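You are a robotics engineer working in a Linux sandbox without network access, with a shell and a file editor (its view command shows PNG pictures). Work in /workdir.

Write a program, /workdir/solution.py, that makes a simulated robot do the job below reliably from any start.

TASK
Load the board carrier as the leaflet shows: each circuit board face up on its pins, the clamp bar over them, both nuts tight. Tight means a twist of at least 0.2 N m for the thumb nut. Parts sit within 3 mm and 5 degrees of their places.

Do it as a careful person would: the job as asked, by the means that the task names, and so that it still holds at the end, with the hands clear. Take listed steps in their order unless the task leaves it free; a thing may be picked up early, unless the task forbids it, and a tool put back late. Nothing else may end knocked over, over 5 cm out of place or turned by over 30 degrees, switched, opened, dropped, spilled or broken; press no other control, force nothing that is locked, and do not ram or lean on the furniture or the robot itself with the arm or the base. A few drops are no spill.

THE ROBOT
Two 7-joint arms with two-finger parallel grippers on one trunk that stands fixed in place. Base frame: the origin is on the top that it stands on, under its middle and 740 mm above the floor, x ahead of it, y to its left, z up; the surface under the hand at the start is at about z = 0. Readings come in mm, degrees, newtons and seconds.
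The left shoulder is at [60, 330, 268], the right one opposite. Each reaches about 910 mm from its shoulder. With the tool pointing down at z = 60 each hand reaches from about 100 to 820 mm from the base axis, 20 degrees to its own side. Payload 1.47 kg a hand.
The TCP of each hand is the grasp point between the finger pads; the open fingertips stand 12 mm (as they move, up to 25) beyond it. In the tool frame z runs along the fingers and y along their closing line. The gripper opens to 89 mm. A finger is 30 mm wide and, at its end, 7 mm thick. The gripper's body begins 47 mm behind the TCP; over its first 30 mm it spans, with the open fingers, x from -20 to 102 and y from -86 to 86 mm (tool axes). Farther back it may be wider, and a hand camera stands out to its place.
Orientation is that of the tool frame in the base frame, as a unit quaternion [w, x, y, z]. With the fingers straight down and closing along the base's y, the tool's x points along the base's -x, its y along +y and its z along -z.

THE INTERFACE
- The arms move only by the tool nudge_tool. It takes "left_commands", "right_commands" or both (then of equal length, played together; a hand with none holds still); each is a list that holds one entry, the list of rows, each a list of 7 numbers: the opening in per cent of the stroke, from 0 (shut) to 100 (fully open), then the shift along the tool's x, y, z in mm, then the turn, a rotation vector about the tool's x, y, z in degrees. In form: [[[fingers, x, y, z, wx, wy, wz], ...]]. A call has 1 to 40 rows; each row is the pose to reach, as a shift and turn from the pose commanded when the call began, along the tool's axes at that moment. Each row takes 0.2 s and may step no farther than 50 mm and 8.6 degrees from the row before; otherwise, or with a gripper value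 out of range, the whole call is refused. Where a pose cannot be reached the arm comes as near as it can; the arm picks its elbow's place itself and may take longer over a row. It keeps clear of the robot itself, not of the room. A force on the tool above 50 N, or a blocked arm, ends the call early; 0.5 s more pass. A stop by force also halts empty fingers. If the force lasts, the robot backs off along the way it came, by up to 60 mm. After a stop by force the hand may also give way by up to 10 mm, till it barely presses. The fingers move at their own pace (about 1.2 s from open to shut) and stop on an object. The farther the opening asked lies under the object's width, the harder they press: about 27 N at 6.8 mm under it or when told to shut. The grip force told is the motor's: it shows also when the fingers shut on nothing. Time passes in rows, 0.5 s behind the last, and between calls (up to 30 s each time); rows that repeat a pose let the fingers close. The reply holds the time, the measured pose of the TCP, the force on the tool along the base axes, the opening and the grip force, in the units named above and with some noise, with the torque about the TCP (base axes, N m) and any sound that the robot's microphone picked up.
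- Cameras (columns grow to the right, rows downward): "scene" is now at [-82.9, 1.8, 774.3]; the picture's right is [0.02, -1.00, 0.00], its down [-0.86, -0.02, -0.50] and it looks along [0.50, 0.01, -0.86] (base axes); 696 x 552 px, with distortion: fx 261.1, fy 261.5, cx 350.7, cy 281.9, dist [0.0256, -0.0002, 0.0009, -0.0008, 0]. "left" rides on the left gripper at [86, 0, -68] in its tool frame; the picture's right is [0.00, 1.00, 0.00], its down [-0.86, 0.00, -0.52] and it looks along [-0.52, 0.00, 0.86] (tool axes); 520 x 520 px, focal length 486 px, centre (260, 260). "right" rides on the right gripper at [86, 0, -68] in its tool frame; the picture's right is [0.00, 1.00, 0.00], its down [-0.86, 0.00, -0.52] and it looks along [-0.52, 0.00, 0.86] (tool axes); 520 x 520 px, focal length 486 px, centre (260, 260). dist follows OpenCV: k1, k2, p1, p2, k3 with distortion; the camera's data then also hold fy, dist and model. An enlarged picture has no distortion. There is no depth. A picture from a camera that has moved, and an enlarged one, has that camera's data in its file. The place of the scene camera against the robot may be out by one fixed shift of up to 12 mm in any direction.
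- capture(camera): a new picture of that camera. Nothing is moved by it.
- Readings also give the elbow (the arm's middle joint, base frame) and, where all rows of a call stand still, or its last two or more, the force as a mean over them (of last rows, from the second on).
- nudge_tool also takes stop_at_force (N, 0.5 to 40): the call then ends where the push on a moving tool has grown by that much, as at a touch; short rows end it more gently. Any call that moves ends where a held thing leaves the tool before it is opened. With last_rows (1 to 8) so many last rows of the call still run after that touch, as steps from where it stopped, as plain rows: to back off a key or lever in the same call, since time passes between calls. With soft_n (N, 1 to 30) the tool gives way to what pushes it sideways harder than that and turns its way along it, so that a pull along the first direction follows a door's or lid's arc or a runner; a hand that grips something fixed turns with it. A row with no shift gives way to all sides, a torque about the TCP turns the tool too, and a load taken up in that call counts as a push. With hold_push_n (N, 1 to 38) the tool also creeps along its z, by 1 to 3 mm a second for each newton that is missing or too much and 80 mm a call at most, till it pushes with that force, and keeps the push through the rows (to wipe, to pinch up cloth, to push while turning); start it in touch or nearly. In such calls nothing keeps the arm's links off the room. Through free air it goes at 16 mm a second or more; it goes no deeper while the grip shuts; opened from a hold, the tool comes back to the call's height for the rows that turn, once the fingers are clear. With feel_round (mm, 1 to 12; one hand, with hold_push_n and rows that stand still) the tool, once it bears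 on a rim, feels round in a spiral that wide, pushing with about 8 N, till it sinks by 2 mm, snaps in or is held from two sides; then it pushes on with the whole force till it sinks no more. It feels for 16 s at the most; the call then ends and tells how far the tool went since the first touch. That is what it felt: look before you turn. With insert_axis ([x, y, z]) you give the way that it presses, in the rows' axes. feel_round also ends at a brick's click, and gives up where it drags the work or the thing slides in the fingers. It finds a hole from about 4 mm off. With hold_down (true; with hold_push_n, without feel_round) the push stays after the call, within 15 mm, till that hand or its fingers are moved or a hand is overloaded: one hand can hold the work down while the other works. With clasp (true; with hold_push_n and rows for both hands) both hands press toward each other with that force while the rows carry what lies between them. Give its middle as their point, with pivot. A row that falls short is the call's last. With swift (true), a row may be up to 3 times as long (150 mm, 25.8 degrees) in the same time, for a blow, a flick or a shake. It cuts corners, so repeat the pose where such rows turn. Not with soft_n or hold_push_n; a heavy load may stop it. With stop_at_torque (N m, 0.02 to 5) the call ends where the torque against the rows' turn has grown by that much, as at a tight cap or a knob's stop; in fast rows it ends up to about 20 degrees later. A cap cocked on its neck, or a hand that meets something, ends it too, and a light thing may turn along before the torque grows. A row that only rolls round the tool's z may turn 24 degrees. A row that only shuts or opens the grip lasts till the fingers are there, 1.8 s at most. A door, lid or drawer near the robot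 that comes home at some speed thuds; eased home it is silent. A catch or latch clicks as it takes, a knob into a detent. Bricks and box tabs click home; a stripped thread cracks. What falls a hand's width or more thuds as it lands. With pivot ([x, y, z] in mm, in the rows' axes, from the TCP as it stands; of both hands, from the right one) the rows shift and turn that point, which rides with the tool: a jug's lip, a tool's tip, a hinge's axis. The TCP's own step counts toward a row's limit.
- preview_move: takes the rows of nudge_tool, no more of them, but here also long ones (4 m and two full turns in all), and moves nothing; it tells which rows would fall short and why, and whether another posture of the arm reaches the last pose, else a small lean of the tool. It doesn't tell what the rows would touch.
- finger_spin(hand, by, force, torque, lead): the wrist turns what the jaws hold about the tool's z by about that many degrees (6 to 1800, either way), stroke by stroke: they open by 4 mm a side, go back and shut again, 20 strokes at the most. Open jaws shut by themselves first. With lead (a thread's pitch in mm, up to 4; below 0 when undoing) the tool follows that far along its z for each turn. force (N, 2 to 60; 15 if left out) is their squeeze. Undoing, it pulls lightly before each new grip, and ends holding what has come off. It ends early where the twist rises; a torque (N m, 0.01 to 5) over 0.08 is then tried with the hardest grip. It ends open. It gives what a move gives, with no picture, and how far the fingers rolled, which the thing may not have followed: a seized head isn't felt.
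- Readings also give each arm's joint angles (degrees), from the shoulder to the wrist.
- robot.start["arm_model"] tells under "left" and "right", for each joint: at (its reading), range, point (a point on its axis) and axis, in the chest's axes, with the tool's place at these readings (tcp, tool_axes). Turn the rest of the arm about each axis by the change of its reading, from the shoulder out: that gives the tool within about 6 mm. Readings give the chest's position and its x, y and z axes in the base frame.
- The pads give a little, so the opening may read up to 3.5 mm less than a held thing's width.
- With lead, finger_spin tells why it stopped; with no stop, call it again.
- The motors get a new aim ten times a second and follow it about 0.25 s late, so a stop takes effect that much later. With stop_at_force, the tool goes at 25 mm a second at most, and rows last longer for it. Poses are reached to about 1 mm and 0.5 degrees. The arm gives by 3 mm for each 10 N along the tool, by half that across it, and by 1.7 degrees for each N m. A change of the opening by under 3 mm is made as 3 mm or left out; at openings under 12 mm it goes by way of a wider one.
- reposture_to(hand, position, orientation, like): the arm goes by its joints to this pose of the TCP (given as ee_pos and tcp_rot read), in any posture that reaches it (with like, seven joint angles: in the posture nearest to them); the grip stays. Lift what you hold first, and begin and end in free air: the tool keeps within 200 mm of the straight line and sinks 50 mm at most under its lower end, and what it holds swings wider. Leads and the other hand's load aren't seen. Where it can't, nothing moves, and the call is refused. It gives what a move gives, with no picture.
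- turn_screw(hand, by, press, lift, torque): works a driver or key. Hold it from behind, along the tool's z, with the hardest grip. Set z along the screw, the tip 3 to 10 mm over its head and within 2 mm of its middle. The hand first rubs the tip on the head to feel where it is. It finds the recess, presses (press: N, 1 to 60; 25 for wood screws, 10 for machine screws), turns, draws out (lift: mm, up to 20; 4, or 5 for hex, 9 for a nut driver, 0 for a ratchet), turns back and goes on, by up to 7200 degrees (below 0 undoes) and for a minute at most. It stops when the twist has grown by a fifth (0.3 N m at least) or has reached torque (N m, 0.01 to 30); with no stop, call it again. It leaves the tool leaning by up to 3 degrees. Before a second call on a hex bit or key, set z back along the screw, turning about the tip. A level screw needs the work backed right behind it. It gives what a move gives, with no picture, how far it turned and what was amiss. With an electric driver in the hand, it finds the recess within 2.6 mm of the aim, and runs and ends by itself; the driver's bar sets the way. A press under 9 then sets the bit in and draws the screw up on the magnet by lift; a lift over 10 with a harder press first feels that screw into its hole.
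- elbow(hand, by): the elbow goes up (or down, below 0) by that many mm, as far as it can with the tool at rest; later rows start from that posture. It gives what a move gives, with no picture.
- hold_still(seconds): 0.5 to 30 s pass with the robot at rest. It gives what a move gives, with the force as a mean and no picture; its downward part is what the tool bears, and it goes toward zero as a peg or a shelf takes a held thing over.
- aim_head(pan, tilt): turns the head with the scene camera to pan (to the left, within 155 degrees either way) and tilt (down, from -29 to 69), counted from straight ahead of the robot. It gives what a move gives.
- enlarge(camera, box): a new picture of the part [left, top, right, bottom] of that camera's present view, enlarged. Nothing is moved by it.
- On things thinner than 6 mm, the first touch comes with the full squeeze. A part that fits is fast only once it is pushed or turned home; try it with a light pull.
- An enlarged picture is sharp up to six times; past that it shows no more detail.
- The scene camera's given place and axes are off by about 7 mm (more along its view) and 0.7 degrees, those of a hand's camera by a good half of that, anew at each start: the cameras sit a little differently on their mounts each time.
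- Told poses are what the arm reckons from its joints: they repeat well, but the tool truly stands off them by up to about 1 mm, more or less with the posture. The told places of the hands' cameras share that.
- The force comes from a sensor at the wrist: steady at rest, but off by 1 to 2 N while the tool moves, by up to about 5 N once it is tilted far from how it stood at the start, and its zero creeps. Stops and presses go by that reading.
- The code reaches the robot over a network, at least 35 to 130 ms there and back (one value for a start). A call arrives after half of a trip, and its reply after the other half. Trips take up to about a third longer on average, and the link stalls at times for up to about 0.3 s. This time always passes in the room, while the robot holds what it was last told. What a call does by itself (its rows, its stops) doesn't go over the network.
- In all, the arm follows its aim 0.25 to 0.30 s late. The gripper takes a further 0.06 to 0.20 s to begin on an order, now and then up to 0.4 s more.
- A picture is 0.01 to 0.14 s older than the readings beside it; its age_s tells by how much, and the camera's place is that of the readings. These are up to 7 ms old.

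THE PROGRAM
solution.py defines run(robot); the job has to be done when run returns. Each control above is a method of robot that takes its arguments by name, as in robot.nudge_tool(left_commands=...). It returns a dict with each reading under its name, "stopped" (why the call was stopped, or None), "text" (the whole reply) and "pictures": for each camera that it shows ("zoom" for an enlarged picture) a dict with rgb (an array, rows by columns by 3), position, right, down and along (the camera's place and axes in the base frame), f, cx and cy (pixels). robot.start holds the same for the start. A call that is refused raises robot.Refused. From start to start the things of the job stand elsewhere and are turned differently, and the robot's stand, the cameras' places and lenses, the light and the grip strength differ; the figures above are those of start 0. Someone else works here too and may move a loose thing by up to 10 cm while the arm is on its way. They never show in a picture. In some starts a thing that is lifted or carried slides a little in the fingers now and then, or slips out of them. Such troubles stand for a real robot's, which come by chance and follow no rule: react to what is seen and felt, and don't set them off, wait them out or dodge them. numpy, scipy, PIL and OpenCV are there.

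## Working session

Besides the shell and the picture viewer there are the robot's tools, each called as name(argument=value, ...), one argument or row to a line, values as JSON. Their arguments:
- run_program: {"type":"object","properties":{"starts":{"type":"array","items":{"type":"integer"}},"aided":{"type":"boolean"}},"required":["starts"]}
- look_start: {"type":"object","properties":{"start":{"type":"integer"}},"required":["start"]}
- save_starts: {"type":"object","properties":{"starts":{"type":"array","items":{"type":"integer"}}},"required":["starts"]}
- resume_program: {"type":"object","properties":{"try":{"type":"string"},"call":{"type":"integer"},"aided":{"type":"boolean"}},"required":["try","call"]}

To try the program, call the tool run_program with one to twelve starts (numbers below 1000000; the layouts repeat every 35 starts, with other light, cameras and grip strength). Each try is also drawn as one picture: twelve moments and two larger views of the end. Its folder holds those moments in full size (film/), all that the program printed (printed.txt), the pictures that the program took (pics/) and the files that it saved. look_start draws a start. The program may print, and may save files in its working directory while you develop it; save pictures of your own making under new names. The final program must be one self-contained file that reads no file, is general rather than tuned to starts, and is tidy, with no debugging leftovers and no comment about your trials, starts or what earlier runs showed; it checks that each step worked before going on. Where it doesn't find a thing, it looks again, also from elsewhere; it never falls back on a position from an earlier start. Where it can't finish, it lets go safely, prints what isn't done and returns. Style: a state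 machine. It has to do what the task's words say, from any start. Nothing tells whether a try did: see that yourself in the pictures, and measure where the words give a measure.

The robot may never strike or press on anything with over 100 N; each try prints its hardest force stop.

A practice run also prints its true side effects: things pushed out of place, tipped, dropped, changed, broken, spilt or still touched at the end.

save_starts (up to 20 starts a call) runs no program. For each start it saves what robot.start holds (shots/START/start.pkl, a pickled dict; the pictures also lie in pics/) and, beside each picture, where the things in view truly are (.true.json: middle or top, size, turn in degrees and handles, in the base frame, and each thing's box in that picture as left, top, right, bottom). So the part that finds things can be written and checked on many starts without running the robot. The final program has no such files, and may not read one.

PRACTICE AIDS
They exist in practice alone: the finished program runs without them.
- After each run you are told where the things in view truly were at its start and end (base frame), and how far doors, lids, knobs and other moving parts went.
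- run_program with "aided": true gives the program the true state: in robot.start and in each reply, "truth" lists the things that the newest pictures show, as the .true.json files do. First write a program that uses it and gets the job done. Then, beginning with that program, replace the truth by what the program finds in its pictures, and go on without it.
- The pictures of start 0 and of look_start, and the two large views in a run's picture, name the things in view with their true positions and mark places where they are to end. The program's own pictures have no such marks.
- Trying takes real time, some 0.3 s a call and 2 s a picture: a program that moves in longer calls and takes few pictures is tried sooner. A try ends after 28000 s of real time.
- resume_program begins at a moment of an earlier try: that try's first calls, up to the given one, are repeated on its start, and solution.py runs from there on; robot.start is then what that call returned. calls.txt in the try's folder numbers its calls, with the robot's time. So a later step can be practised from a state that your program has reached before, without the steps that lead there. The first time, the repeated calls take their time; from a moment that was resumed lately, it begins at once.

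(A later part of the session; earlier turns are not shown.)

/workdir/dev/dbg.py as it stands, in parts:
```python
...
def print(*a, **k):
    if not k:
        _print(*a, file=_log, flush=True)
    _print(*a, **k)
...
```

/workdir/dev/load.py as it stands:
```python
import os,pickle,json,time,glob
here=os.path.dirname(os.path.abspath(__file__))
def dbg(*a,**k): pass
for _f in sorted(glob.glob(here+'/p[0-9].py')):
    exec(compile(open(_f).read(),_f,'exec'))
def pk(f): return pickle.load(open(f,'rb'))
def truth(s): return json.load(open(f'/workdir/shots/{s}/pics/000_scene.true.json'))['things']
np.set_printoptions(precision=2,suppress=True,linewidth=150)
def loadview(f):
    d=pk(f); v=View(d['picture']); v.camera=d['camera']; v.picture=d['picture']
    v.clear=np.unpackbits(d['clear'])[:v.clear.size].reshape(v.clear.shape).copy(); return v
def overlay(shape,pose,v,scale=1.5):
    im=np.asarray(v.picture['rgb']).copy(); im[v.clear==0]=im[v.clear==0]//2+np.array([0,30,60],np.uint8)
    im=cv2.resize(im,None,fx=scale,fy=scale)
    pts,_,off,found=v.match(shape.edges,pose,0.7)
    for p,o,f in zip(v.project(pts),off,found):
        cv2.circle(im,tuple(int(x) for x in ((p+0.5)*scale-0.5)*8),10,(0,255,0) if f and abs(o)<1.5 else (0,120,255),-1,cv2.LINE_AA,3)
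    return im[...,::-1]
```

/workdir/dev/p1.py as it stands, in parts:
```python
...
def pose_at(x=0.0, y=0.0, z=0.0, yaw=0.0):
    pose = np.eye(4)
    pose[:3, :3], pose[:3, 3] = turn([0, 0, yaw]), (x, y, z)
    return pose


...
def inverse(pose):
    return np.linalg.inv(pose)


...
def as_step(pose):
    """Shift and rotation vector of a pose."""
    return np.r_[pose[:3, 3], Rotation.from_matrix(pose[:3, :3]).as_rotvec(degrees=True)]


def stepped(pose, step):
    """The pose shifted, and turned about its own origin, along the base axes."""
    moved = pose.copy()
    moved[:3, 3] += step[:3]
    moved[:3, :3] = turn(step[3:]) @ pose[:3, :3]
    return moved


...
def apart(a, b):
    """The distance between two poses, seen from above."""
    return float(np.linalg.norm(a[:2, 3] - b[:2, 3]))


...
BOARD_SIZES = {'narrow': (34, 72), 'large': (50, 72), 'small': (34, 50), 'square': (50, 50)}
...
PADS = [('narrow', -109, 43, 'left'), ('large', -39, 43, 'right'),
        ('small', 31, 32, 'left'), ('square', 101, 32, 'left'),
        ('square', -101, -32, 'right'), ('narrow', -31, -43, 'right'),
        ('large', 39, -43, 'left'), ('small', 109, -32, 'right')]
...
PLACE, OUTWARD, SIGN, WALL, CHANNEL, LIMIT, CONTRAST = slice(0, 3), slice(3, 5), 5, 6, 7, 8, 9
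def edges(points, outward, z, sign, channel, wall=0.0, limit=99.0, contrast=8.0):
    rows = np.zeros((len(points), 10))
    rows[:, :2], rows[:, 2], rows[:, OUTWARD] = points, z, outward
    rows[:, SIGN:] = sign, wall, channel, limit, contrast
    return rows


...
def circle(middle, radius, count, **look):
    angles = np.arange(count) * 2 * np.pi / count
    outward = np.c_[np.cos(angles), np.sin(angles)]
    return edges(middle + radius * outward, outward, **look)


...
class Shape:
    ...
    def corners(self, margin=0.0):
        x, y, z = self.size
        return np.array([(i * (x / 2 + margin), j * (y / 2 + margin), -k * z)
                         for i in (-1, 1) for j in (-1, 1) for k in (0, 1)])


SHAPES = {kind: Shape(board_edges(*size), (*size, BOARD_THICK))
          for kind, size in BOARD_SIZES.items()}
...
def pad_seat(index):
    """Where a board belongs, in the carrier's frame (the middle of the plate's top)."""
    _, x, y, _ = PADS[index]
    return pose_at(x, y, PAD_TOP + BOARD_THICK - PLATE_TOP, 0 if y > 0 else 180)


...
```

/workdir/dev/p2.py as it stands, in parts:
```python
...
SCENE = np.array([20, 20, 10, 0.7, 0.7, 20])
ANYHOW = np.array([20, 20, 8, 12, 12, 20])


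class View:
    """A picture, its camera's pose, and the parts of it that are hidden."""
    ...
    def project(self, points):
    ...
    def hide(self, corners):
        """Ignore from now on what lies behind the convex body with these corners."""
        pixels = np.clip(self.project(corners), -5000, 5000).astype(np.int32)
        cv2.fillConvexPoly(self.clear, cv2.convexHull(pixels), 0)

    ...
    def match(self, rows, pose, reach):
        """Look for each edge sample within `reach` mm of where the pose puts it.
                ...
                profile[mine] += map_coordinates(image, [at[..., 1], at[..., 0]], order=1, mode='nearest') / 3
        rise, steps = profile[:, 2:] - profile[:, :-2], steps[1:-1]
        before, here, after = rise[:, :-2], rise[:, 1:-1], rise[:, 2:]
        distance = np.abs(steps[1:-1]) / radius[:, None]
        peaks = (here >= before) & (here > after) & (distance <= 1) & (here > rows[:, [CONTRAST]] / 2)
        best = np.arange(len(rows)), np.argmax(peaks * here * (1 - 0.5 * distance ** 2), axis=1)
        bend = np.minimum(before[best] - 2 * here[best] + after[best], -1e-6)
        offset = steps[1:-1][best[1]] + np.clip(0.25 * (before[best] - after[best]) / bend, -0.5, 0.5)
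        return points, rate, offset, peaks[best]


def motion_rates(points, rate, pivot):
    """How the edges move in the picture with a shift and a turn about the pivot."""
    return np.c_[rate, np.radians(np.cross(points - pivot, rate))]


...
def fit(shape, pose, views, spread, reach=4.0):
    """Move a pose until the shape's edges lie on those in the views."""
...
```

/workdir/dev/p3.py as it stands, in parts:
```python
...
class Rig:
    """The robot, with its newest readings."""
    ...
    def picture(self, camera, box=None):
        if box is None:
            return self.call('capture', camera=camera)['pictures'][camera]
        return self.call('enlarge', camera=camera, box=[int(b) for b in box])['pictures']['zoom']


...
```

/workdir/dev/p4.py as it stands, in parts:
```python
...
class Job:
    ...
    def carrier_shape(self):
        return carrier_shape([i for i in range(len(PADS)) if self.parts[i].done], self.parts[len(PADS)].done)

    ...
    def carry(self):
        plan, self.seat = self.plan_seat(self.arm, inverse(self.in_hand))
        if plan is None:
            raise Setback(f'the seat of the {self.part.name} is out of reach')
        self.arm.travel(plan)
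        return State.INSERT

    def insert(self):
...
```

```bash
cd /workdir/runs/011_start0; cut -c1-220 log.txt | grep -v "^   go" | sed -n '5,90p'
```

```text
   fit carrier v005_right [324.95 -29.11  10.  ] yaw -80.21 tilt 0.00 score 1.00 seen 0.99
   mount right [ 1.01  3.39 -1.84 -0.01 -0.05 -0.02]
   fit carrier v009_left [324.87 -30.13  10.  ] yaw -80.77 tilt 0.00 score 0.99 seen 0.98
   mount left [ 0.37 -1.52  8.33 -0.16 -0.16 -0.13]
   scene error [-4.85 -1.22 15.47  0.42  1.19 -0.17]
   room 538.0 [569.89 -38.47   0.    -0.    -0.   -90.8 ]
   narrow [([345.0, -363.0, 63.0], 1.0, 1.0), ([353.0, 340.0, -68.0], 1.0, 1.0), ([421.0, -402.0, 62.0], 0.83, 1.0)]
   large [([295.0, 227.0, 112.0], 1.0, 1.0), ([383.0, -288.0, -117.0], 1.0, 1.0), ([460.0, -327.0, 63.0], 0.73, 1.0), ([349.0, -355.0, 63.0], 0.7, 1.0)]
   small [([264.0, 304.0, -68.0], 1.0, 1.0), ([431.0, -407.0, 62.0], 0.99, 1.0), ([355.0, -368.0, 63.0], 0.75, 1.0)]
   square [([469.0, -332.0, 62.0], 1.0, 1.0), ([384.0, 262.0, -68.0], 1.0, 1.0), ([434.0, -399.0, 62.0], 0.68, 1.0)]
   bar [([474.0, -31.0, 89.0], 1.0, 1.0), ([473.0, -48.0, 89.0], 0.77, 1.0), ([474.0, -14.0, 89.0], 0.76, 1.0), ([472.0, -135.0, 89.0], 0.61, 1.0)]
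   nut [([532.0, 241.0, -0.0], 1.0, 1.0), ([522.0, -159.0, -0.0], 1.0, 1.0)]
STATE CHOOSE  t=40 call 24
STATE APPROACH narrow board on pad 1 t=40 call 24
   grip 52 -> 52.0 0.1 F [ 0.2  0.1 -0.1] 
   fit narrow v013_left [351.29 339.91  15.35] yaw -68.12 tilt 0.12 score 0.97 seen 1.00
STATE GRASP narrow board on pad 1 t=54 call 27
   move [351.3 339.9  51.2] err [-0.19 -0.01 -0.5  -0.09 -0.13 -0.03] F [0.3 0.2 0. ] o 52.0 
   move [351.3 339.9  33.7] err [ 0.31 -0.21  0.4   0.45  0.09  0.09] F [ 0.2 -0.1 -0.1] o 52.0 
   move [351.3 339.9  33.7] err [ 0.31 -0.11  0.4  -0.09 -0.13  0.09] F [ 0.2 -0.1  0.2] o 52.0 
   grip 25 -> 34.1 26.8 F [0.3 0.2 0.2] 
   move [351.6 339.8  82. ] err [-0.3  0.6 -0.1 -0.   0.  -0. ] F [ 0.1  0.2 -0.2] o 34.1 
STATE CARRY narrow board on pad 1 t=62 call 32
STATE INSERT narrow board on pad 1 t=65 call 33
   fit held v014_left [319.74  79.45  76.86] yaw -80.85 tilt 1.22 score 0.91 seen 0.79
   slid [ 0.32 -0.45  0.32 -0.92 -0.49 -0.23]
   fit carrier v014_left [324.57 -29.99  10.14] yaw -80.78 tilt 0.03 score 0.94 seen 0.23
   move [349.9  84.5  53.3] err [ 0.19 -0.27  0.74 -0.08  0.04  0.19] F [0.2 0.2 0. ] o 34.1 
   move [349.9  84.5  52.3] err [-0.21  0.53 -0.76  0.03  0.05  0.3 ] F [ 0.4  0.2 -0.1] o 34.1 
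   TEXT nudge_tool ["left joints allow a turn about the tool's z of: [230.0, -120.0]", "stopped in row 10 (left hand): the force on the tool changed by as much as was asked; the commanded pose now lies on the row's line,
   move [349.9  84.5  38.3] err [ 0.09 -0.07  1.94  0.05 -0.07 -0.28] F [0.2 0.2 0.7] o 34.1 stopped in row 10 (left hand): the force on the tool changed by as much as was asked; the commanded pose now lies on the row's 
   height -0.058819877395063
   grip 43 -> 42.8 0.2 F [0.1 0.  0.1] 
STATE VERIFY narrow board on pad 1 t=73 call 38
   move [350.   84.4  95.2] err [-0.1  -0.3   0.3  -0.12  0.1  -0.  ] F [ 0.3  0.  -0.1] o 42.8 
   fit placed v015_left [349.96  84.39  21.12] yaw -80.50 tilt 0.47 score 0.97 seen 1.00
   placed [-0.02  0.14 -0.48 -0.41 -0.22  0.27]
STATE CHOOSE narrow board on pad 1 t=74 call 40
STATE APPROACH large board on pad 2 t=74 call 40
   grip 68 -> 68.0 0.1 F [0.2 0.  0. ] 
   fit large v016_right [ 383.41 -286.43   15.42] yaw -116.60 tilt 0.14 score 1.00 seen 1.00
STATE GRASP large board on pad 2 t=81 call 44
   move [ 383.4 -286.4   49.3] err [ 0.69 -0.57  0.1  -0.05 -0.22 -0.25] F [-0.2  0.1  0.2] o 68.0 
   move [ 383.4 -286.4   31.8] err [-0.51  0.93  0.1  -0.05 -0.22 -0.11] F [-0.2  0.1  0. ] o 68.0 
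   move [ 383.4 -286.4   31.8] err [ 0.39 -0.37  0.2   0.19  0.31  0.34] F [-0.4  0.   0.1] o 68.0 
   grip 41 -> 50.1 26.6 F [-0.4  0.1  0.4] 
   move [ 383.7 -286.8   80. ] err [ 0.1 -0.8 -0.2  0.  -0.  -0. ] F [-0.3  0.   0.1] o 50.1 
STATE CARRY large board on pad 2 t=89 call 49
STATE INSERT large board on pad 2 t=92 call 50
   fit held v017_right [331.96   9.53  76.81] yaw -80.87 tilt 1.60 score 0.98 seen 0.85
   slid [-0.15  0.2   0.59 -0.42  1.76 -0.04]
   fit carrier v017_right [325.18 -28.82  10.3 ] yaw -80.39 tilt 0.12 score 0.84 seen 0.36
   move [361.2  17.1  50.8] err [-1.5   1.03  0.32 -0.02 -0.17  0.03] F [ 0.   0.1 -0.1] o 50.1 
   move [361.2  17.1  49.8] err [-0.   -0.07 -0.08 -0.02 -0.17  0.03] F [-0.1 -0.1  0.1] o 50.1 
   TEXT nudge_tool ["right joints allow a turn about the tool's z of: [170.0, -260.0]", "stopped in row 11 (right hand): the force on the tool changed by as much as was asked; the commanded pose now lies on the row's lin
   move [361.2  17.1  35.8] err [ 0.2  -0.27  2.02  0.43 -0.13  0.03] F [-0.4 -0.3  0.7] o 50.1 stopped in row 11 (right hand): the force on the tool changed by as much as was asked; the commanded pose now lies on the ro
   height 0.01678320675765832
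   grip 59 -> 58.8 0.0 F [-0.3  0.1  0.2] 
STATE VERIFY large board on pad 2 t=100 call 55
   move [361.4  16.8  92.8] err [-0.3  -0.1   0.5  -0.01  0.11  0.  ] F [-0.2 -0.2  0.1] o 58.8 
   fit placed v018_right [361.23  17.11  20.81] yaw -80.24 tilt 0.81 score 0.99 seen 1.00
   placed [-1.62  0.74 -0.97 -0.65 -0.53  0.53]
STATE CHOOSE large board on pad 2 t=101 call 57
STATE APPROACH small board on pad 3 t=101 call 57
   grip 52 -> 51.6 0.0 F [-0.1 -0.1  0.3] 
   fit small v019_right [261.13 304.96  14.96] yaw -67.45 tilt 0.03 score 0.97 seen 1.00
STATE GRASP small board on pad 3 t=105 call 60
   move [261.1 305.   51.2] err [ 0.47 -0.36 -0.1  -0.07  0.34  0.29] F [-0.2  0.2  0.2] o 51.6 
   move [261.1 305.   33.7] err [ 0.17 -0.26 -0.3   0.07 -0.34 -0.29] F [ 0.  -0.1  0.1] o 51.6 
   move [261.1 305.   33.7] err [ 0.27  0.64  0.8  -0.16  0.2   0.18] F [-0.1  0.   0.2] o 51.6 
   grip 25 -> 34.1 21.3 F [0.  0.  0.4] 
   move [261.3 305.6  82.5] err [-0.4  0.2 -0.5  0.  -0.   0. ] F [0.  0.  0.2] o 34.1 
STATE CARRY small board on pad 3 t=113 call 65
STATE INSERT small board on pad 3 t=116 call 66
   fit held v020_right [331.75 -57.98  77.79] yaw -80.30 tilt 1.85 score 0.96 seen 0.76
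   slid [-1.08  0.04  1.03 -0.61  1.74  0.01]
   fit carrier v020_right [325.07 -28.53  10.  ] yaw -80.44 tilt 0.22 score 0.74 seen 0.36
   move [362.  -53.7  53.2] err [ 0.58 -0.13  0.46 -0.15 -0.1   0.08] F [-0.2  0.1  0. ] o 34.1 
   move [362.  -53.7  52.2] err [-0.52  0.97 -0.94 -0.15 -0.1   0.08] F [-0.3  0.1  0.2] o 34.1 
   TEXT nudge_tool ["right joints allow a turn about the tool's z of: [180.0, -210.0]", "stopped in row 10 (right hand): the force on the tool changed by as much as was asked; the commanded pose now lies on the row's lin
   move [362.  -53.7  38.2] err [-0.52 -0.13  2.06 -0.15 -0.1   0.08] F [-0.9 -0.2  0.3] o 34.1 stopped in row 10 (right hand): the force on the tool changed by as much as was asked; the commanded pose now lies on the ro
   height 0.059235170709229124
   grip 43 -> 42.8 0.1 F [-0.3 -0.2  0.3] 
STATE VERIFY small board on pad 3 t=123 call 71
   move [361.5 -53.8  95.2] err [ 0.4 -0.5  0.1  0.   0.   0. ] F [-0.1 -0.1  0.2] o 42.8 
   fit placed v021_right [361.18 -53.95  20.18] yaw -80.39 tilt 1.07 score 0.98 seen 1.00
```

```bash
cd /workdir/runs/011_start0; cut -c1-200 log.txt | sed -n '/APPROACH square board on pad 4/,$p'; grep TEXT log.txt | head -1; python - <<'E'
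import cv2,numpy as np,glob
f=sorted(glob.glob('v026*.jpg'))+sorted(glob.glob('v020*.jpg')); print(f)
im=[cv2.imread(x) for x in f]
cv2.imwrite('/workdir/v.png',np.vstack([np.hstack(im[:2]),np.hstack(im[2:4])]))
E
```

```text
STATE APPROACH square board on pad 4 t=124 call 73
   go right [ 493. -254.  478.] q [ 70.   0. -60.  75.   0. 105.   0.] dq 28.1 err [-0.02 -0.48  0.61 -0.09 -0.24 -0.1 ] 
   go left [384. 262.  86.] q [ 28. -12. -17. 156.  -6.  36.  38.] dq 1.1 err [-0.26  0.15 -0.06 -0.06 -0.2   0.22] 
   grip 68 -> 67.6 0.1 F [ 0.3 -0.2  0. ] 
   fit square v022_left [382.59 262.04  15.07] yaw -68.05 tilt 0.01 score 1.00 seen 1.00
STATE GRASP square board on pad 4 t=132 call 77
   move [382.6 262.   49.3] err [-0.49  0.26 -0.1   0.2   0.16 -0.06] F [0.2 0.  0.1] o 67.6 
   move [382.6 262.   31.8] err [ 0.51  0.36 -0.3   0.18  0.27 -0.06] F [ 0.4 -0.1  0.1] o 67.6 
   move [382.6 262.   31.8] err [ 0.41 -0.14  0.6  -0.25  0.07 -0.06] F [0.1 0.  0. ] o 67.6 
   grip 41 -> 50.1 21.9 F [0.2 0.  0.3] 
   move [382.6 262.   80.2] err [-0.4  0.2 -0.3 -0.  -0.   0. ] F [ 0.2 -0.1  0. ] o 50.1 
STATE CARRY square board on pad 4 t=140 call 82
   go left [ 344. -128.   94.] q [ 57.  22.   1. 111.  -0.  46.  68.] dq 1.8 err [ 1.63 -1.35 -0.72  0.14 -0.08 -0.02] 
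STATE INSERT square board on pad 4 t=143 call 83
   fit held v023_left [ 345.82 -126.21   79.17] yaw -80.51 tilt 1.81 score 0.91 seen 0.82
   slid [ 0.63  0.72  1.5   0.02 -1.72 -0.1 ]
   fit carrier v023_left [326.13 -29.24  10.14] yaw -81.35 tilt 0.23 score 0.75 seen 0.22
   move [ 372.6 -124.4   51. ] err [-1.19 -1.55 -0.38 -0.21  0.02 -0.14] F [0.3 0.  0. ] o 50.1 
   move [ 372.6 -124.4   50. ] err [-0.09 -0.45 -0.38 -0.2  -0.09 -0.14] F [0.2 0.  0.1] o 50.1 
   move [ 372.6 -124.4   36. ] err [ 0.11 -0.15  1.62  0.13  0.06  0.43] F [ 0.7 -2.6  1.6] o 50.1 
   height -0.37901061737851904
   grip 59 -> 58.8 0.0 F [ 0.3 -0.1  0.1] 
STATE VERIFY square board on pad 4 t=151 call 88
   move [ 372.4 -123.9   91. ] err [ 0.1 -0.5  0.6 -0.  -0.  -0. ] F [ 0.1 -0.2  0. ] o 58.8 
   fit placed v024_left [ 372.89 -124.29   21.17] yaw -81.54 tilt 0.10 score 0.99 seen 1.00
   placed [ 1.42 -0.74 -0.83  0.02  0.13 -1.1 ]
STATE CHOOSE square board on pad 4 t=152 call 90
STATE APPROACH square board on pad 5 t=152 call 90
   go left [493. 254. 478.] q [ 70.   0. -60.  75.   0. 105.   0.] dq 10.2 err [-0.57 -0.88 -1.05  0.02  0.23 -0.13] 
   go right [ 469. -332.   86.] q [ 48.   3. -48. 140.   4.  37.  24.] dq 4.0 err [ 0.01 -0.53  0.69  0.17 -0.23  0.14] 
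   grip 68 -> 67.6 0.0 F [-0.1  0.   0.2] 
   fit square v025_right [ 468.99 -329.8    14.76] yaw 63.44 tilt 0.06 score 1.00 seen 1.00
STATE GRASP square board on pad 5 t=159 call 94
   move [ 469.  -329.8   49.3] err [-0.29 -1.    0.   -0.25 -0.06 -0.21] F [-0.1 -0.3  0.2] o 67.6 
   move [ 469.  -329.8   31.8] err [ 0.41  1.2   0.5  -0.25 -0.06 -0.21] F [-0.3 -0.2  0.2] o 67.6 
   move [ 469.  -329.8   31.8] err [ 0.41 -0.5   0.3   0.52  0.23  0.27] F [-0.3 -0.1  0. ] o 67.6 
   grip 41 -> 50.1 27.0 F [-0.3 -0.3  0.3] 
   move [ 469.4 -330.2   80.2] err [-0.7  -0.3  -0.4   0.03  0.11 -0.  ] F [-0.3 -0.2  0. ] o 50.1 
STATE CARRY square board on pad 5 t=168 call 99
   go right [250.  61.  94.] q [ 61.   5.   3. 135.  -0.  39.  56.] dq 0.5 err [ 0.64  1.29  0.25 -0.02 -0.07  0.13] 
STATE INSERT square board on pad 5 t=170 call 100
   fit held v026_right [250.75  60.76  77.27] yaw 98.84 tilt 1.85 score 0.88 seen 0.82
   slid [ 0.76 -0.61  1.31  0.26 -2.06  0.32]
   fit carrier v026_right [326.75 -28.12  10.31] yaw -80.28 tilt 0.22 score 0.82 seen 0.24
   move [278.1  65.6  50.6] err [-0.89  1.06  0.23  0.03 -0.13 -0.27] F [-0.5  0.  -0.3] o 50.1 
   move [278.1  65.6  49.6] err [ 0.21 -0.04  0.03 -0.1  -0.04  0.3 ] F [-0.4  0.  -0.2] o 50.1 
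   TEXT nudge_tool ["right joints allow a turn about the tool's z of: [160.0, -270.0]", "stopped in row 6 (right hand): the force on the tool changed by as much as was asked; the commanded pose now li
   move [278.1  65.6  35.6] err [ 0.31  0.76 10.13 -0.1  -0.04  0.3 ] F [-0.3 -0.2  0.5] o 50.1 stopped in row 6 (right hand): the force on the tool changed by as much as was asked; the commanded pose
   height 8.128026484807013
insert: the square board on pad 5 doesn't go down
STATE RECOVER square board on pad 5 t=176 call 104
   TEXT nudge_tool ["left joints allow a turn about the tool's z of: [230.0, -120.0]", "stopped in row 10 (left hand): the force on the tool changed by as much as was asked; the commanded pose now lies on the row's line, as far along as the tool got"]
['v026_right_carrier.jpg', 'v026_right_held.jpg', 'v020_right_carrier.jpg', 'v020_right_held.jpg']
```

View /workdir/v.png

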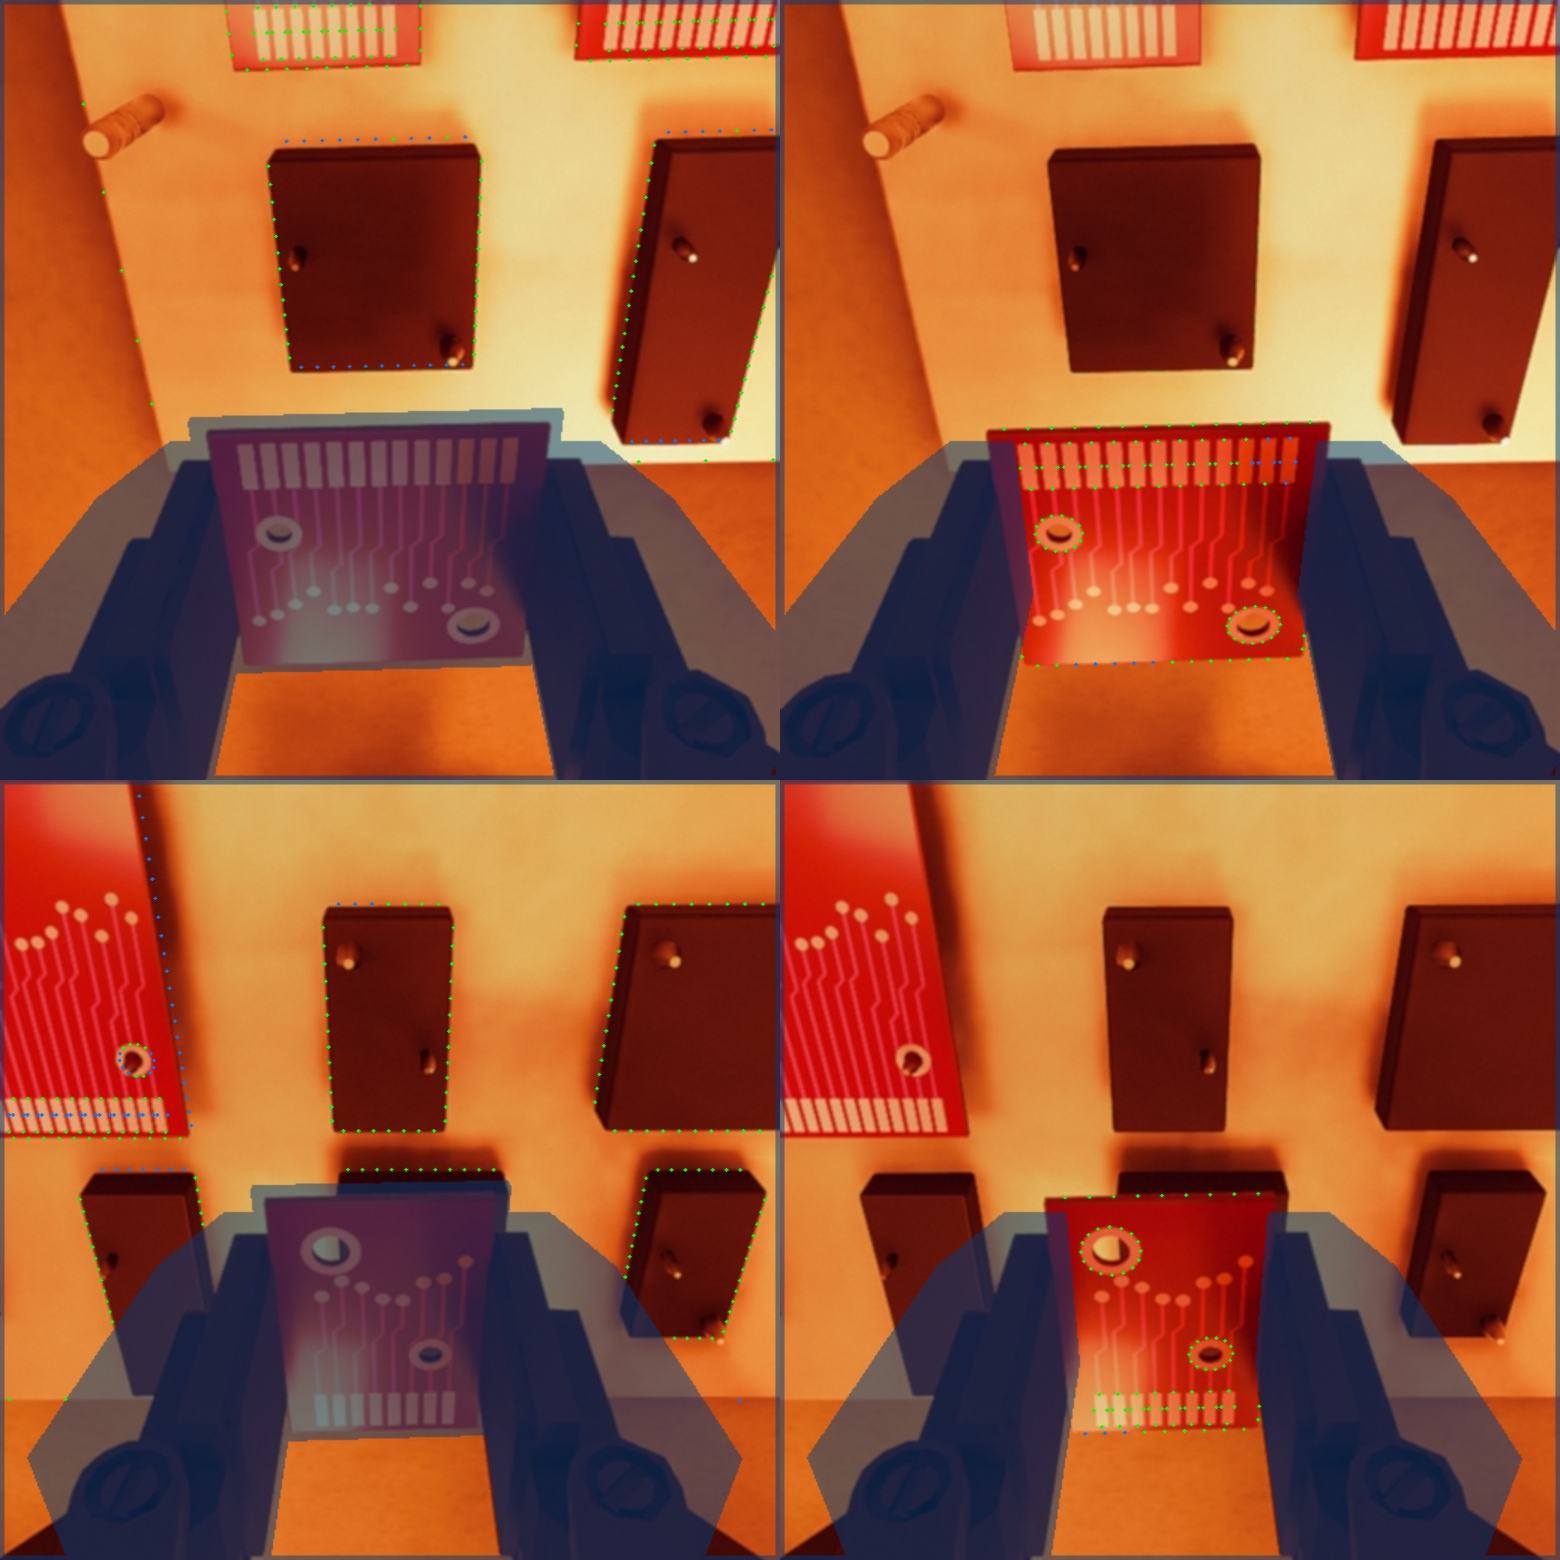

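```bash
cd /workdir; cat > dev/t_model.py <<'E'
import sys,re; sys.path.insert(0,'/workdir/dev')
from load import *
def fits(d):
    for l in open(d+'/log.txt'):
        m=re.match(r'\s+fit (\w+) (\w+) \[(.*?)\] yaw (\S+)',l)
        if m: yield m[1],m[2],pose_at(*map(float,m[3].split()),float(m[4]))
def groups(kind):
    w,l=BOARD_SIZES[kind]; E=SHAPES[kind].edges; g=[]
    for r in E:
        x,y=r[:2]
        if r[SIGN]<0: g.append('side' if r[3] else ('top' if r[4]>0 else 'bot'))
        elif np.hypot(x-9+w/2,y-l/2+9)<5: g.append('ringB')
        elif np.hypot(x-w/2+9,y-19+l/2)<4.2: g.append('ringS')
        else: g.append('cside' if r[3] else ('ctop' if r[4]>0 else 'cbot'))
    return np.array(g)
def resid(rows,pose,v):
    pts,rate,off,found=v.match(rows,pose,0.7)
    return pts,rate,off,found
if __name__=='__main__':
  for d in sys.argv[1:]:
    kind=None
    for name,vn,pose in fits(d):
        if name in SHAPES: kind=name
        if name=='carrier' or kind not in BOARD_SIZES: continue
        v=loadview(f'{d}/{vn}.pkl'); sh=SHAPES[kind]
        s=fit(sh,pose,[v],ANYHOW,2.5); G=groups(kind); out=''
        for g in ('side','top','bot','ringB','ringS','cside','ctop','cbot'):
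            rows=sh.edges[G==g]; pts,rate,off,found=resid(rows,s.pose,v)
            if found.sum()<2: out+=' %s  -  '%g; continue
            mm=off[found]*rows[0,SIGN]/np.linalg.norm(rate[found]@s.pose[:3,:2],axis=1)
            out+=' %s %5.2f'%(g,np.median(mm))
            if g.startswith('ring'):
                c=np.linalg.lstsq(np.c_[rate[found]@s.pose[:3,:2],np.ones(found.sum())],off[found],rcond=None)[0]; out+='(%5.2f %5.2f)'%tuple(c[:2])
        print('%-6s %-6s z%6.2f'%(name,kind,s.pose[2,3]),out)
        if name=='placed':
            v.hide(carry(s.pose,sh.corners(2)))
            i=[k for k in range(8) if PADS[k][0]==kind and apart(pose_at(325,-30,10,-80.5)@pad_seat(k),pose)<5]
            if i:
                cs=carrier_shape(); keep=np.ones(len(cs.edges),bool)
                for k in range(i[0]+1): keep&=np.abs(cs.edges[:,:2]-PADS[k][1:3]).max(1)>0; 
                for k in range(i[0]+1): v.hide(carry(pose_at(325,-30,10,-80.5)@pad_seat(k),SHAPES[PADS[k][0]].corners(4)))
                c=fit(cs,pose_at(325,-30,10,-80.5),[v],ANYHOW,2.5); print('      rel',as_step(inverse(c.pose)@s.pose),c.score,c.seen,c.pose[2,3])
E
python dev/t_model.py runs/011_start0
```

```text
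narrow narrow z 15.15  side  0.01 top -0.00 bot -0.31 ringB -0.13( 0.35  0.17) ringS -0.09( 0.01 -0.14) cside -0.08 ctop -0.10 cbot  0.02
held   narrow z 76.88  side  0.14 top  0.12 bot -0.49 ringB -0.04( 0.05 -0.11) ringS -0.12(-0.05 -0.26) cside -0.10 ctop -0.05 cbot -0.08
placed narrow z 21.11  side -0.00 top -0.00 bot -0.10 ringB -0.19( 0.37  0.14) ringS -0.11( 0.03 -0.18) cside -0.07 ctop -0.16 cbot -0.05
      rel [-109.01   43.41   11.82    0.01   -0.13    0.39] 0.897196261682243 0.22608695652173913 9.788238184089776
large  large  z 15.13  side  0.00 top -0.03 bot -0.15 ringB  0.04( 0.24  0.26) ringS -0.01( 0.12 -0.12) cside -0.12 ctop -0.07 cbot  0.04
held   large  z 76.81  side -0.03 top  0.10 bot -0.33 ringB  0.01( 0.08 -0.06) ringS -0.04( 0.04 -0.42) cside -0.09 ctop -0.22 cbot -0.03
placed large  z 20.81  side  0.02 top -0.02 bot -0.14 ringB  0.03( 0.24  0.18) ringS -0.09( 0.13 -0.14) cside -0.12 ctop -0.15 cbot  0.00
      rel [-39.25  43.36  10.35  -0.95  -0.78  -0.  ] 0.9663865546218487 0.25217391304347825 10.02669669671555
small  small  z 14.80  side  0.00 top -0.05 bot -0.24 ringB  0.01( 0.34  0.41) ringS -0.01( 0.04 -0.07) cside -0.12 ctop -0.09 cbot  0.07
held   small  z 77.79  side -0.09 top  0.20 bot -0.29 ringB -0.05( 0.01 -0.03) ringS -0.14(-0.12 -0.22) cside -0.09 ctop -0.14 cbot -0.02
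placed small  z 20.18  side  0.01 top -0.04 bot -0.08 ringB -0.02( 0.30  0.19) ringS -0.00( 0.05 -0.09) cside -0.11 ctop  0.02 cbot  0.06
      rel [30.79 31.98  9.95 -0.88 -0.84 -0.14] 0.9699248120300752 0.28043478260869564 10.341965264225655
square square z 15.15  side  0.02 top -0.01 bot -0.26 ringB -0.11( 0.26  0.30) ringS -0.07( 0.06 -0.07) cside -0.13 ctop -0.18 cbot  0.01
held   square z 79.20  side -0.00 top  0.01 bot -0.21 ringB -0.09(-0.01 -0.00) ringS -0.14(-0.08 -0.20) cside -0.14 ctop -0.18 cbot -0.00
placed square z 21.17  side  0.01 top  0.00 bot -0.10 ringB -0.12( 0.25  0.15) ringS -0.12( 0.10 -0.07) cside -0.10 ctop -0.14 cbot  0.00
      rel [101.02  31.63  10.91   0.18   0.13  -0.94] 0.8604651162790697 0.18478260869565216 9.942648255041618
square square z 15.01  side -0.02 top -0.08 bot -0.21 ringB -0.00( 0.25  0.41) ringS  0.00( 0.08  0.06) cside -0.08 ctop -0.08 cbot  0.18
held   square z 77.27  side  0.15 top -0.28 bot -0.04 ringB -0.07( 0.09  0.17) ringS -0.04(-0.02  0.02) cside -0.03 ctop -0.03 cbot  0.10
```

```bash
cd /workdir; cat > dev/t_joint.py <<'E'
import sys,re; sys.path.insert(0,'/workdir/dev')
from load import *
from t_model import fits
def solve(items,names,feat,zprior=None):
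    """items: (view,shape,pose); feat(local points, outward, facing, rate_local, sign, shape)-> dict name->px per unit"""
    A=[];b=[];n=len(items);m=len(names)
    for i,(v,sh,pose) in enumerate(items):
        for r in sh.edges:
            pts,rate,off,found=v.match(r[None],pose,0.7)
            if not len(off) or not found[0]: continue
            loc=carry(inverse(pose),pts[0]); rl=rate[0]@pose[:3,:3]
            row=np.zeros(m+6*n); row[m+6*i:m+6*i+6]=motion_rates(pts,rate,pose[:3,3])[0]
            for k,x in feat(r,loc,rl,sh).items(): row[names.index(k)]+=x
            A.append(row); b.append(off[0])
    A=np.array(A);b=np.array(b); w=np.ones(len(b)); pr=np.r_[np.full(m,1e-2),np.full(6*n,1e-3)]
    for _ in range(8):
        H=(A.T*w)@A+np.diag(pr); x=np.linalg.solve(H,(A.T*w)@b); r=b-A@x; w=1/(0.2**2+r*r)/2
    sd=np.sqrt(np.diag(np.linalg.inv(H)))
    for k,name in enumerate(names): print('  %-10s %6.2f +- %.2f'%(name,x[k],sd[k]))
    print('rms',np.median(abs(r))*1.48,len(b)); return x[m:].reshape(-1,6)
if __name__=='__main__':
    d='runs/011_start0/'
    items=[]
    for f in sorted(glob.glob(d+'v0*_[lr]*.pkl'))[:8]:
        v=loadview(f); v.camera=v.told@stepped(np.eye(4),np.array([1.01,3.39,-1.84,0,-.05,0] if 'right' in f else [.37,-1.52,8.33,-.16,-.16,-.13]))
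        sh=carrier_shape(); items.append((v,sh,fit(sh,pose_at(325,-29.5,10,-80.5),[v],ANYHOW,4).pose))
    def feat(r,loc,rl,sh):
        out=rl[:2]@r[OUTWARD]; f={'px':r[SIGN]}
        if r[SIGN]<0: f.update({'plate_x' if r[3] else 'plate_y':out,'plate_z':rl[2]})
        else:
            if r[3]: f['pad_x']=out
            else: f[('pad_outer' if r[4]*r[1]>0 else 'pad_inner')]=out
            if loc[2]<5: f['base_z']=rl[2]; f['base_px']=1
        return f
    print(solve(items,['px','plate_x','plate_y','plate_z','pad_x','pad_outer','pad_inner','base_z','base_px'],feat))
E
python dev/t_joint.py; python - <<'E'
import sys; sys.path.insert(0,'/workdir/dev')
from load import *
out=[]
for f,kind,pose in (('v016_right','large',pose_at(383.41,-286.43,15.42,-116.6)),('v018_right','large',pose_at(361.23,17.11,20.8,-80.24)),('v019_right','small',pose_at(261.13,304.96,14.96,-67.45))):
    v=loadview('runs/011_start0/'+f+'.pkl'); p=fit(SHAPES[kind],pose,[v],ANYHOW,2).pose
    s=12; w=BOARD_SIZES[kind][0]+6
    U,V=np.meshgrid((np.arange(w*s)+.5)/s-w/2,40-(np.arange(80*s)+.5)/s)
    q=v.project(carry(p,np.stack([U,V,0*U],-1))).astype(np.float32)
    im=cv2.remap(v.picture['rgb'],q,None,cv2.INTER_CUBIC)
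    for r in SHAPES[kind].edges: cv2.circle(im,(int(((r[0]+w/2)*s-.5)*8),int(((40-r[1])*s-.5)*8)),10,(0,255,0),-1,cv2.LINE_AA,3)
    out.append(im)
cv2.imwrite('v.png',np.hstack(out)[...,::-1])
E
```

```text
  px          -0.36 +- 0.05
  plate_x      0.20 +- 0.06
  plate_y      0.23 +- 0.04
  plate_z     -0.82 +- 0.04
  pad_x        0.17 +- 0.02
  pad_outer    0.15 +- 0.03
  pad_inner    0.15 +- 0.02
  base_z       0.09 +- 0.05
  base_px     -0.13 +- 0.03
rms 0.1309822499293486 3371
[[-0.   -0.02  0.02  0.06 -0.16 -0.01]
 [-0.05  0.12  0.17  0.01 -0.06  0.01]
 [-0.03  0.01 -0.07  0.01  0.19 -0.  ]
 [-0.02 -0.02  0.03  0.06 -0.14 -0.  ]
 [-0.01  0.02 -0.03  0.   -0.11  0.02]
 [-0.01 -0.08  0.04 -0.02 -0.01 -0.01]
 [ 0.01 -0.01 -0.07 -0.02  0.11  0.01]
 [-0.02  0.05  0.03 -0.01 -0.07  0.  ]]
```

View /workdir/v.png

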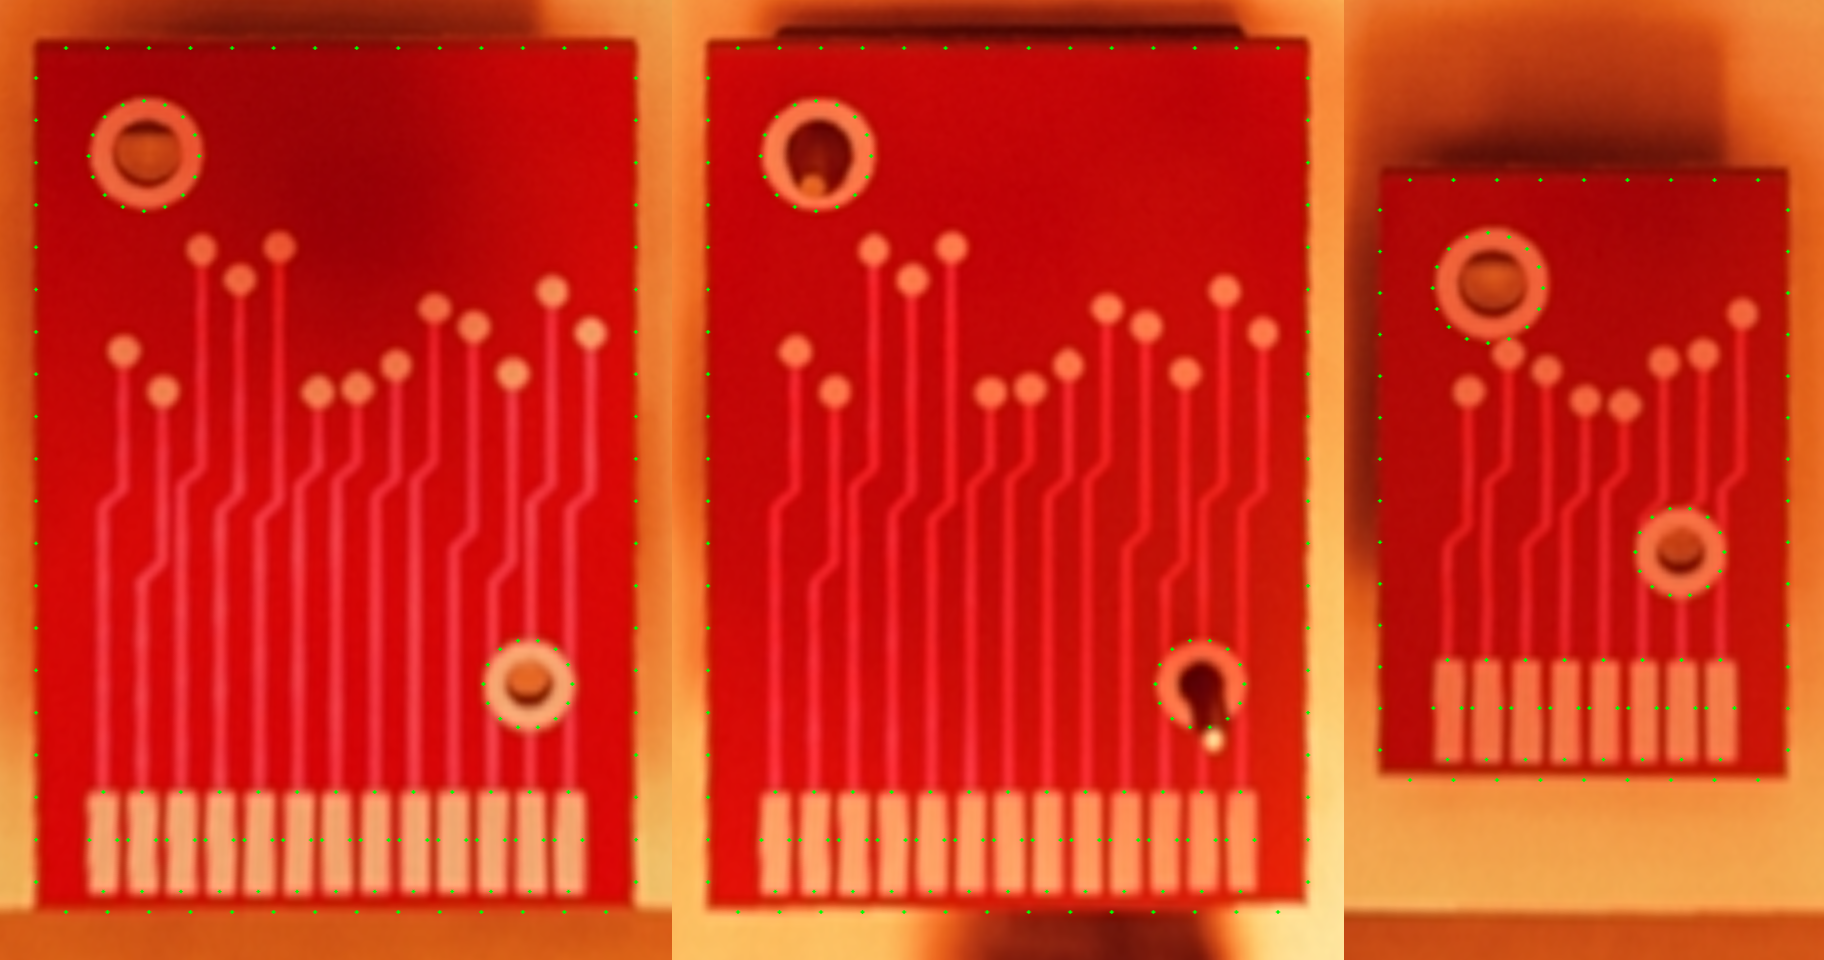

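```bash
cd /workdir; cat > dev/t_joint2.py <<'E'
import sys,re; sys.path.insert(0,'/workdir/dev')
from load import *
from t_model import fits,groups
from t_joint import solve
items=[];lab=[]
for d in sys.argv[1:]:
    kind=None
    for name,vn,pose in fits(d):
        if name in SHAPES: kind=name
        if name=='carrier' or kind not in BOARD_SIZES: continue
        v=loadview(f'{d}/{vn}.pkl'); sh=SHAPES[kind]; s=fit(sh,pose,[v],ANYHOW,2.5)
        if s.score>.8: items.append((v,sh,s.pose)); lab.append((name,kind,s.pose[2,3]))
def feat(r,loc,rl,sh):
    w,l,_=sh.size; x,y=r[:2]; out=rl[:2]@r[OUTWARD]; f={}
    if r[SIGN]<0:
        f['px']=r[SIGN]
        if loc[2]<-.5: f['wall']=rl[2]
        if r[4]<0: f['bot']=out
    elif np.hypot(x-9+w/2,y-l/2+9)<5.3: f.update(Bx=rl[0],By=rl[1],Br=out)
    elif np.hypot(x-w/2+9,y-19+l/2)<4.4: f.update(Sx=rl[0],Sy=rl[1],Sr=out)
    elif r[3]: f.update(cw=out,cx=rl[0],cpitch=rl[0]*x/(w/2-4))
    else: f['ctop' if r[4]>0 else 'cbot']=rl[1]
    return f
x=solve(items,'px wall bot Bx By Br Sx Sy Sr cw cx cpitch ctop cbot'.split(),feat)
for l,r in zip(lab,x): print(l[0],l[1],'%.2f'%(l[2]+r[2]),r)
E
python dev/t_joint2.py runs/011_start0
```

```text
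  px          -0.57 +- 0.10
  wall        -0.33 +- 0.05
  bot         -0.35 +- 0.08
  Bx           0.44 +- 0.02
  By           0.17 +- 0.04
  Br          -0.09 +- 0.01
  Sx           0.03 +- 0.02
  Sy           0.12 +- 0.05
  Sr          -0.09 +- 0.01
  cw          -0.10 +- 0.01
  cx           0.18 +- 0.01
  cpitch      -0.13 +- 0.03
  ctop         0.17 +- 0.07
  cbot         0.31 +- 0.09
rms 0.21258665577555352 1663
narrow narrow 16.38 [ 0.54  0.25  1.23  0.22 -0.34 -0.04]
held narrow 77.98 [ 0.8   0.33  1.1  -0.1  -0.76  0.12]
placed narrow 22.36 [ 0.54  0.12  1.25  0.05 -0.37 -0.04]
large large 16.14 [ 0.41 -0.19  1.01  0.11 -0.17 -0.07]
held large 77.45 [ 0.3   0.18  0.64 -0.09 -0.26  0.02]
placed large 21.89 [ 0.43  0.1   1.08  0.35 -0.16 -0.05]
small small 16.55 [ 0.87  0.39  1.75 -0.13 -0.09 -0.08]
held small 79.07 [ 0.88  0.37  1.27 -0.17 -0.65  0.26]
placed small 22.09 [ 0.89  0.23  1.91  0.24 -0.32  0.07]
square square 16.07 [ 0.41  0.25  0.93 -0.27  0.15 -0.09]
held square 79.64 [ 0.21  0.32  0.44 -0.27 -0.1   0.31]
placed square 22.18 [ 0.47  0.12  1.01  0.1   0.09 -0.02]
square square 16.02 [ 0.56 -0.43  1.01  0.6   0.15 -0.1 ]
held square 78.00 [ 0.83 -0.1   0.73  0.18 -0.02 -0.  ]
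```

```bash
cd /workdir; python - <<'E'
import sys; sys.path.insert(0,'/workdir/dev')
from load import *
d=pk('runs/011_start0/v023_left.pkl'); print({k:v for k,v in d['picture'].items() if k!='rgb'})
s=pk('shots/3/start.pkl')
class F: start=s
r=Rig(F)
for h in r.arms: print(np.round(inverse(r.arms[h].pose)@View(s['pictures'][h]).told,4).tolist())
E
ls runs/011_start0/pics | head -5; cat runs/011_start0/pics/*left.json | head -c 900; sed -i 's/^        f\[.px.\]=r\[SIGN\]/        pass/' dev/t_joint2.py
python - <<'E'
s=open('/workdir/dev/p2.py').read()
s=s.replace("return points, rate, offset, peaks[best]","return points, rate, offset + BLEED, peaks[best]")
s=s.replace("ANYHOW = np.array([20, 20, 8, 12, 12, 20])\n","ANYHOW = np.array([20, 20, 8, 12, 12, 20])\nBLEED = 0.35    # pixels by which the bright side of an edge spreads over the dark one\n")
open('/workdir/dev/p2.py','w').write(s)
E
cd /workdir; python dev/t_joint.py | head -10; sed -i 's/^        pass/        f["px"]=r[SIGN]/' dev/t_joint2.py;  python dev/t_joint2.py runs/011_start0 | head -16
```

```text
{'position': array([ 430.6, -111.1,  162.1]), 'right': array([ 0.17, -0.99,  0.01]), 'down': array([-0.84, -0.14,  0.52]), 'along': array([-0.51, -0.09, -0.86]), 'f': 486.5, 'cx': 260.0, 'cy': 260.0, 'age_s': 0.046}
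[[-0.001, -0.8556, -0.5176, 86.5], [1.0, -0.0004, -0.0013, 0.1], [0.0009, -0.5176, 0.8556, -67.0], [0.0, 0.0, 0.0, 1.0]]
[[-0.0007, -0.8561, -0.5168, 86.9638], [1.0, 0.0001, -0.0015, 0.0], [0.0014, -0.5168, 0.8561, -68.1741], [0.0, 0.0, 0.0, 1.0]]
000_left.json
000_left.png
000_right.json
000_right.png
000_scene.json
{"position": [358.6, 126.5, 316.4], "right": [0.0011, 1.0, -0.0001], "down": [0.8559, -0.0009, 0.5172], "along": [0.5172, -0.0006, -0.8559], "f": 486.5, "cx": 260.0, "cy": 260.0, "age_s": 0.028}{"position": [204.9, 71.4, 232.0], "right": [0.6416, 0.767, -0.0003], "down": [0.6559, -0.5485, 0.5186], "along": [0.3976, -0.333, -0.855], "f": 486.5, "cx": 260.0, "cy": 260.0, "age_s": 0.032}{"position": [297.8, -184.0, 232.1], "right": [-0.985, 0.1723, 0.0032], "down": [0.149, 0.8424, 0.5179], "along": [0.0865, 0.5106, -0.8555], "f": 486.5, "cx": 260.0, "cy": 260.0, "age_s": 0.026}{"position": [481.8, -29.3, 231.9], "right": [-0.0014, -1.0, 0.0018], "down": [-0.8545, 0.0022, 0.5195], "along": [-0.5195, -0.0008, -0.8545], "f": 486.5, "cx": 260.0, "cy": 260.0, "age_s": 0.04}{"position": [246.8, 106.3, 232.3], "right": [0.8662, 0.4998, -0.0008], "down": [0.4289, -0.7426, 0.5143], "along": [0.2565,  px          -0.02 +- 0.05
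  plate_x     -0.11 +- 0.06
  plate_y     -0.07 +- 0.04
  plate_z     -1.11 +- 0.04
  pad_x        0.17 +- 0.02
  pad_outer    0.14 +- 0.03
  pad_inner    0.15 +- 0.02
  base_z       0.09 +- 0.05
  base_px     -0.11 +- 0.03
rms 0.1379252930342816 3368
  px          -0.95 +- 0.10
  wall        -0.33 +- 0.05
  bot         -0.38 +- 0.08
  Bx           0.44 +- 0.02
  By           0.16 +- 0.04
  Br           0.01 +- 0.01
  Sx           0.03 +- 0.02
  Sy           0.14 +- 0.05
  Sr           0.02 +- 0.01
  cw           0.01 +- 0.01
  cx           0.19 +- 0.01
  cpitch      -0.14 +- 0.03
  ctop         0.35 +- 0.07
  cbot         0.19 +- 0.09
rms 0.21885119854708038 1664
narrow narrow 16.45 [ 1.02  0.45  2.12  0.75 -0.78 -0.1 ]
```

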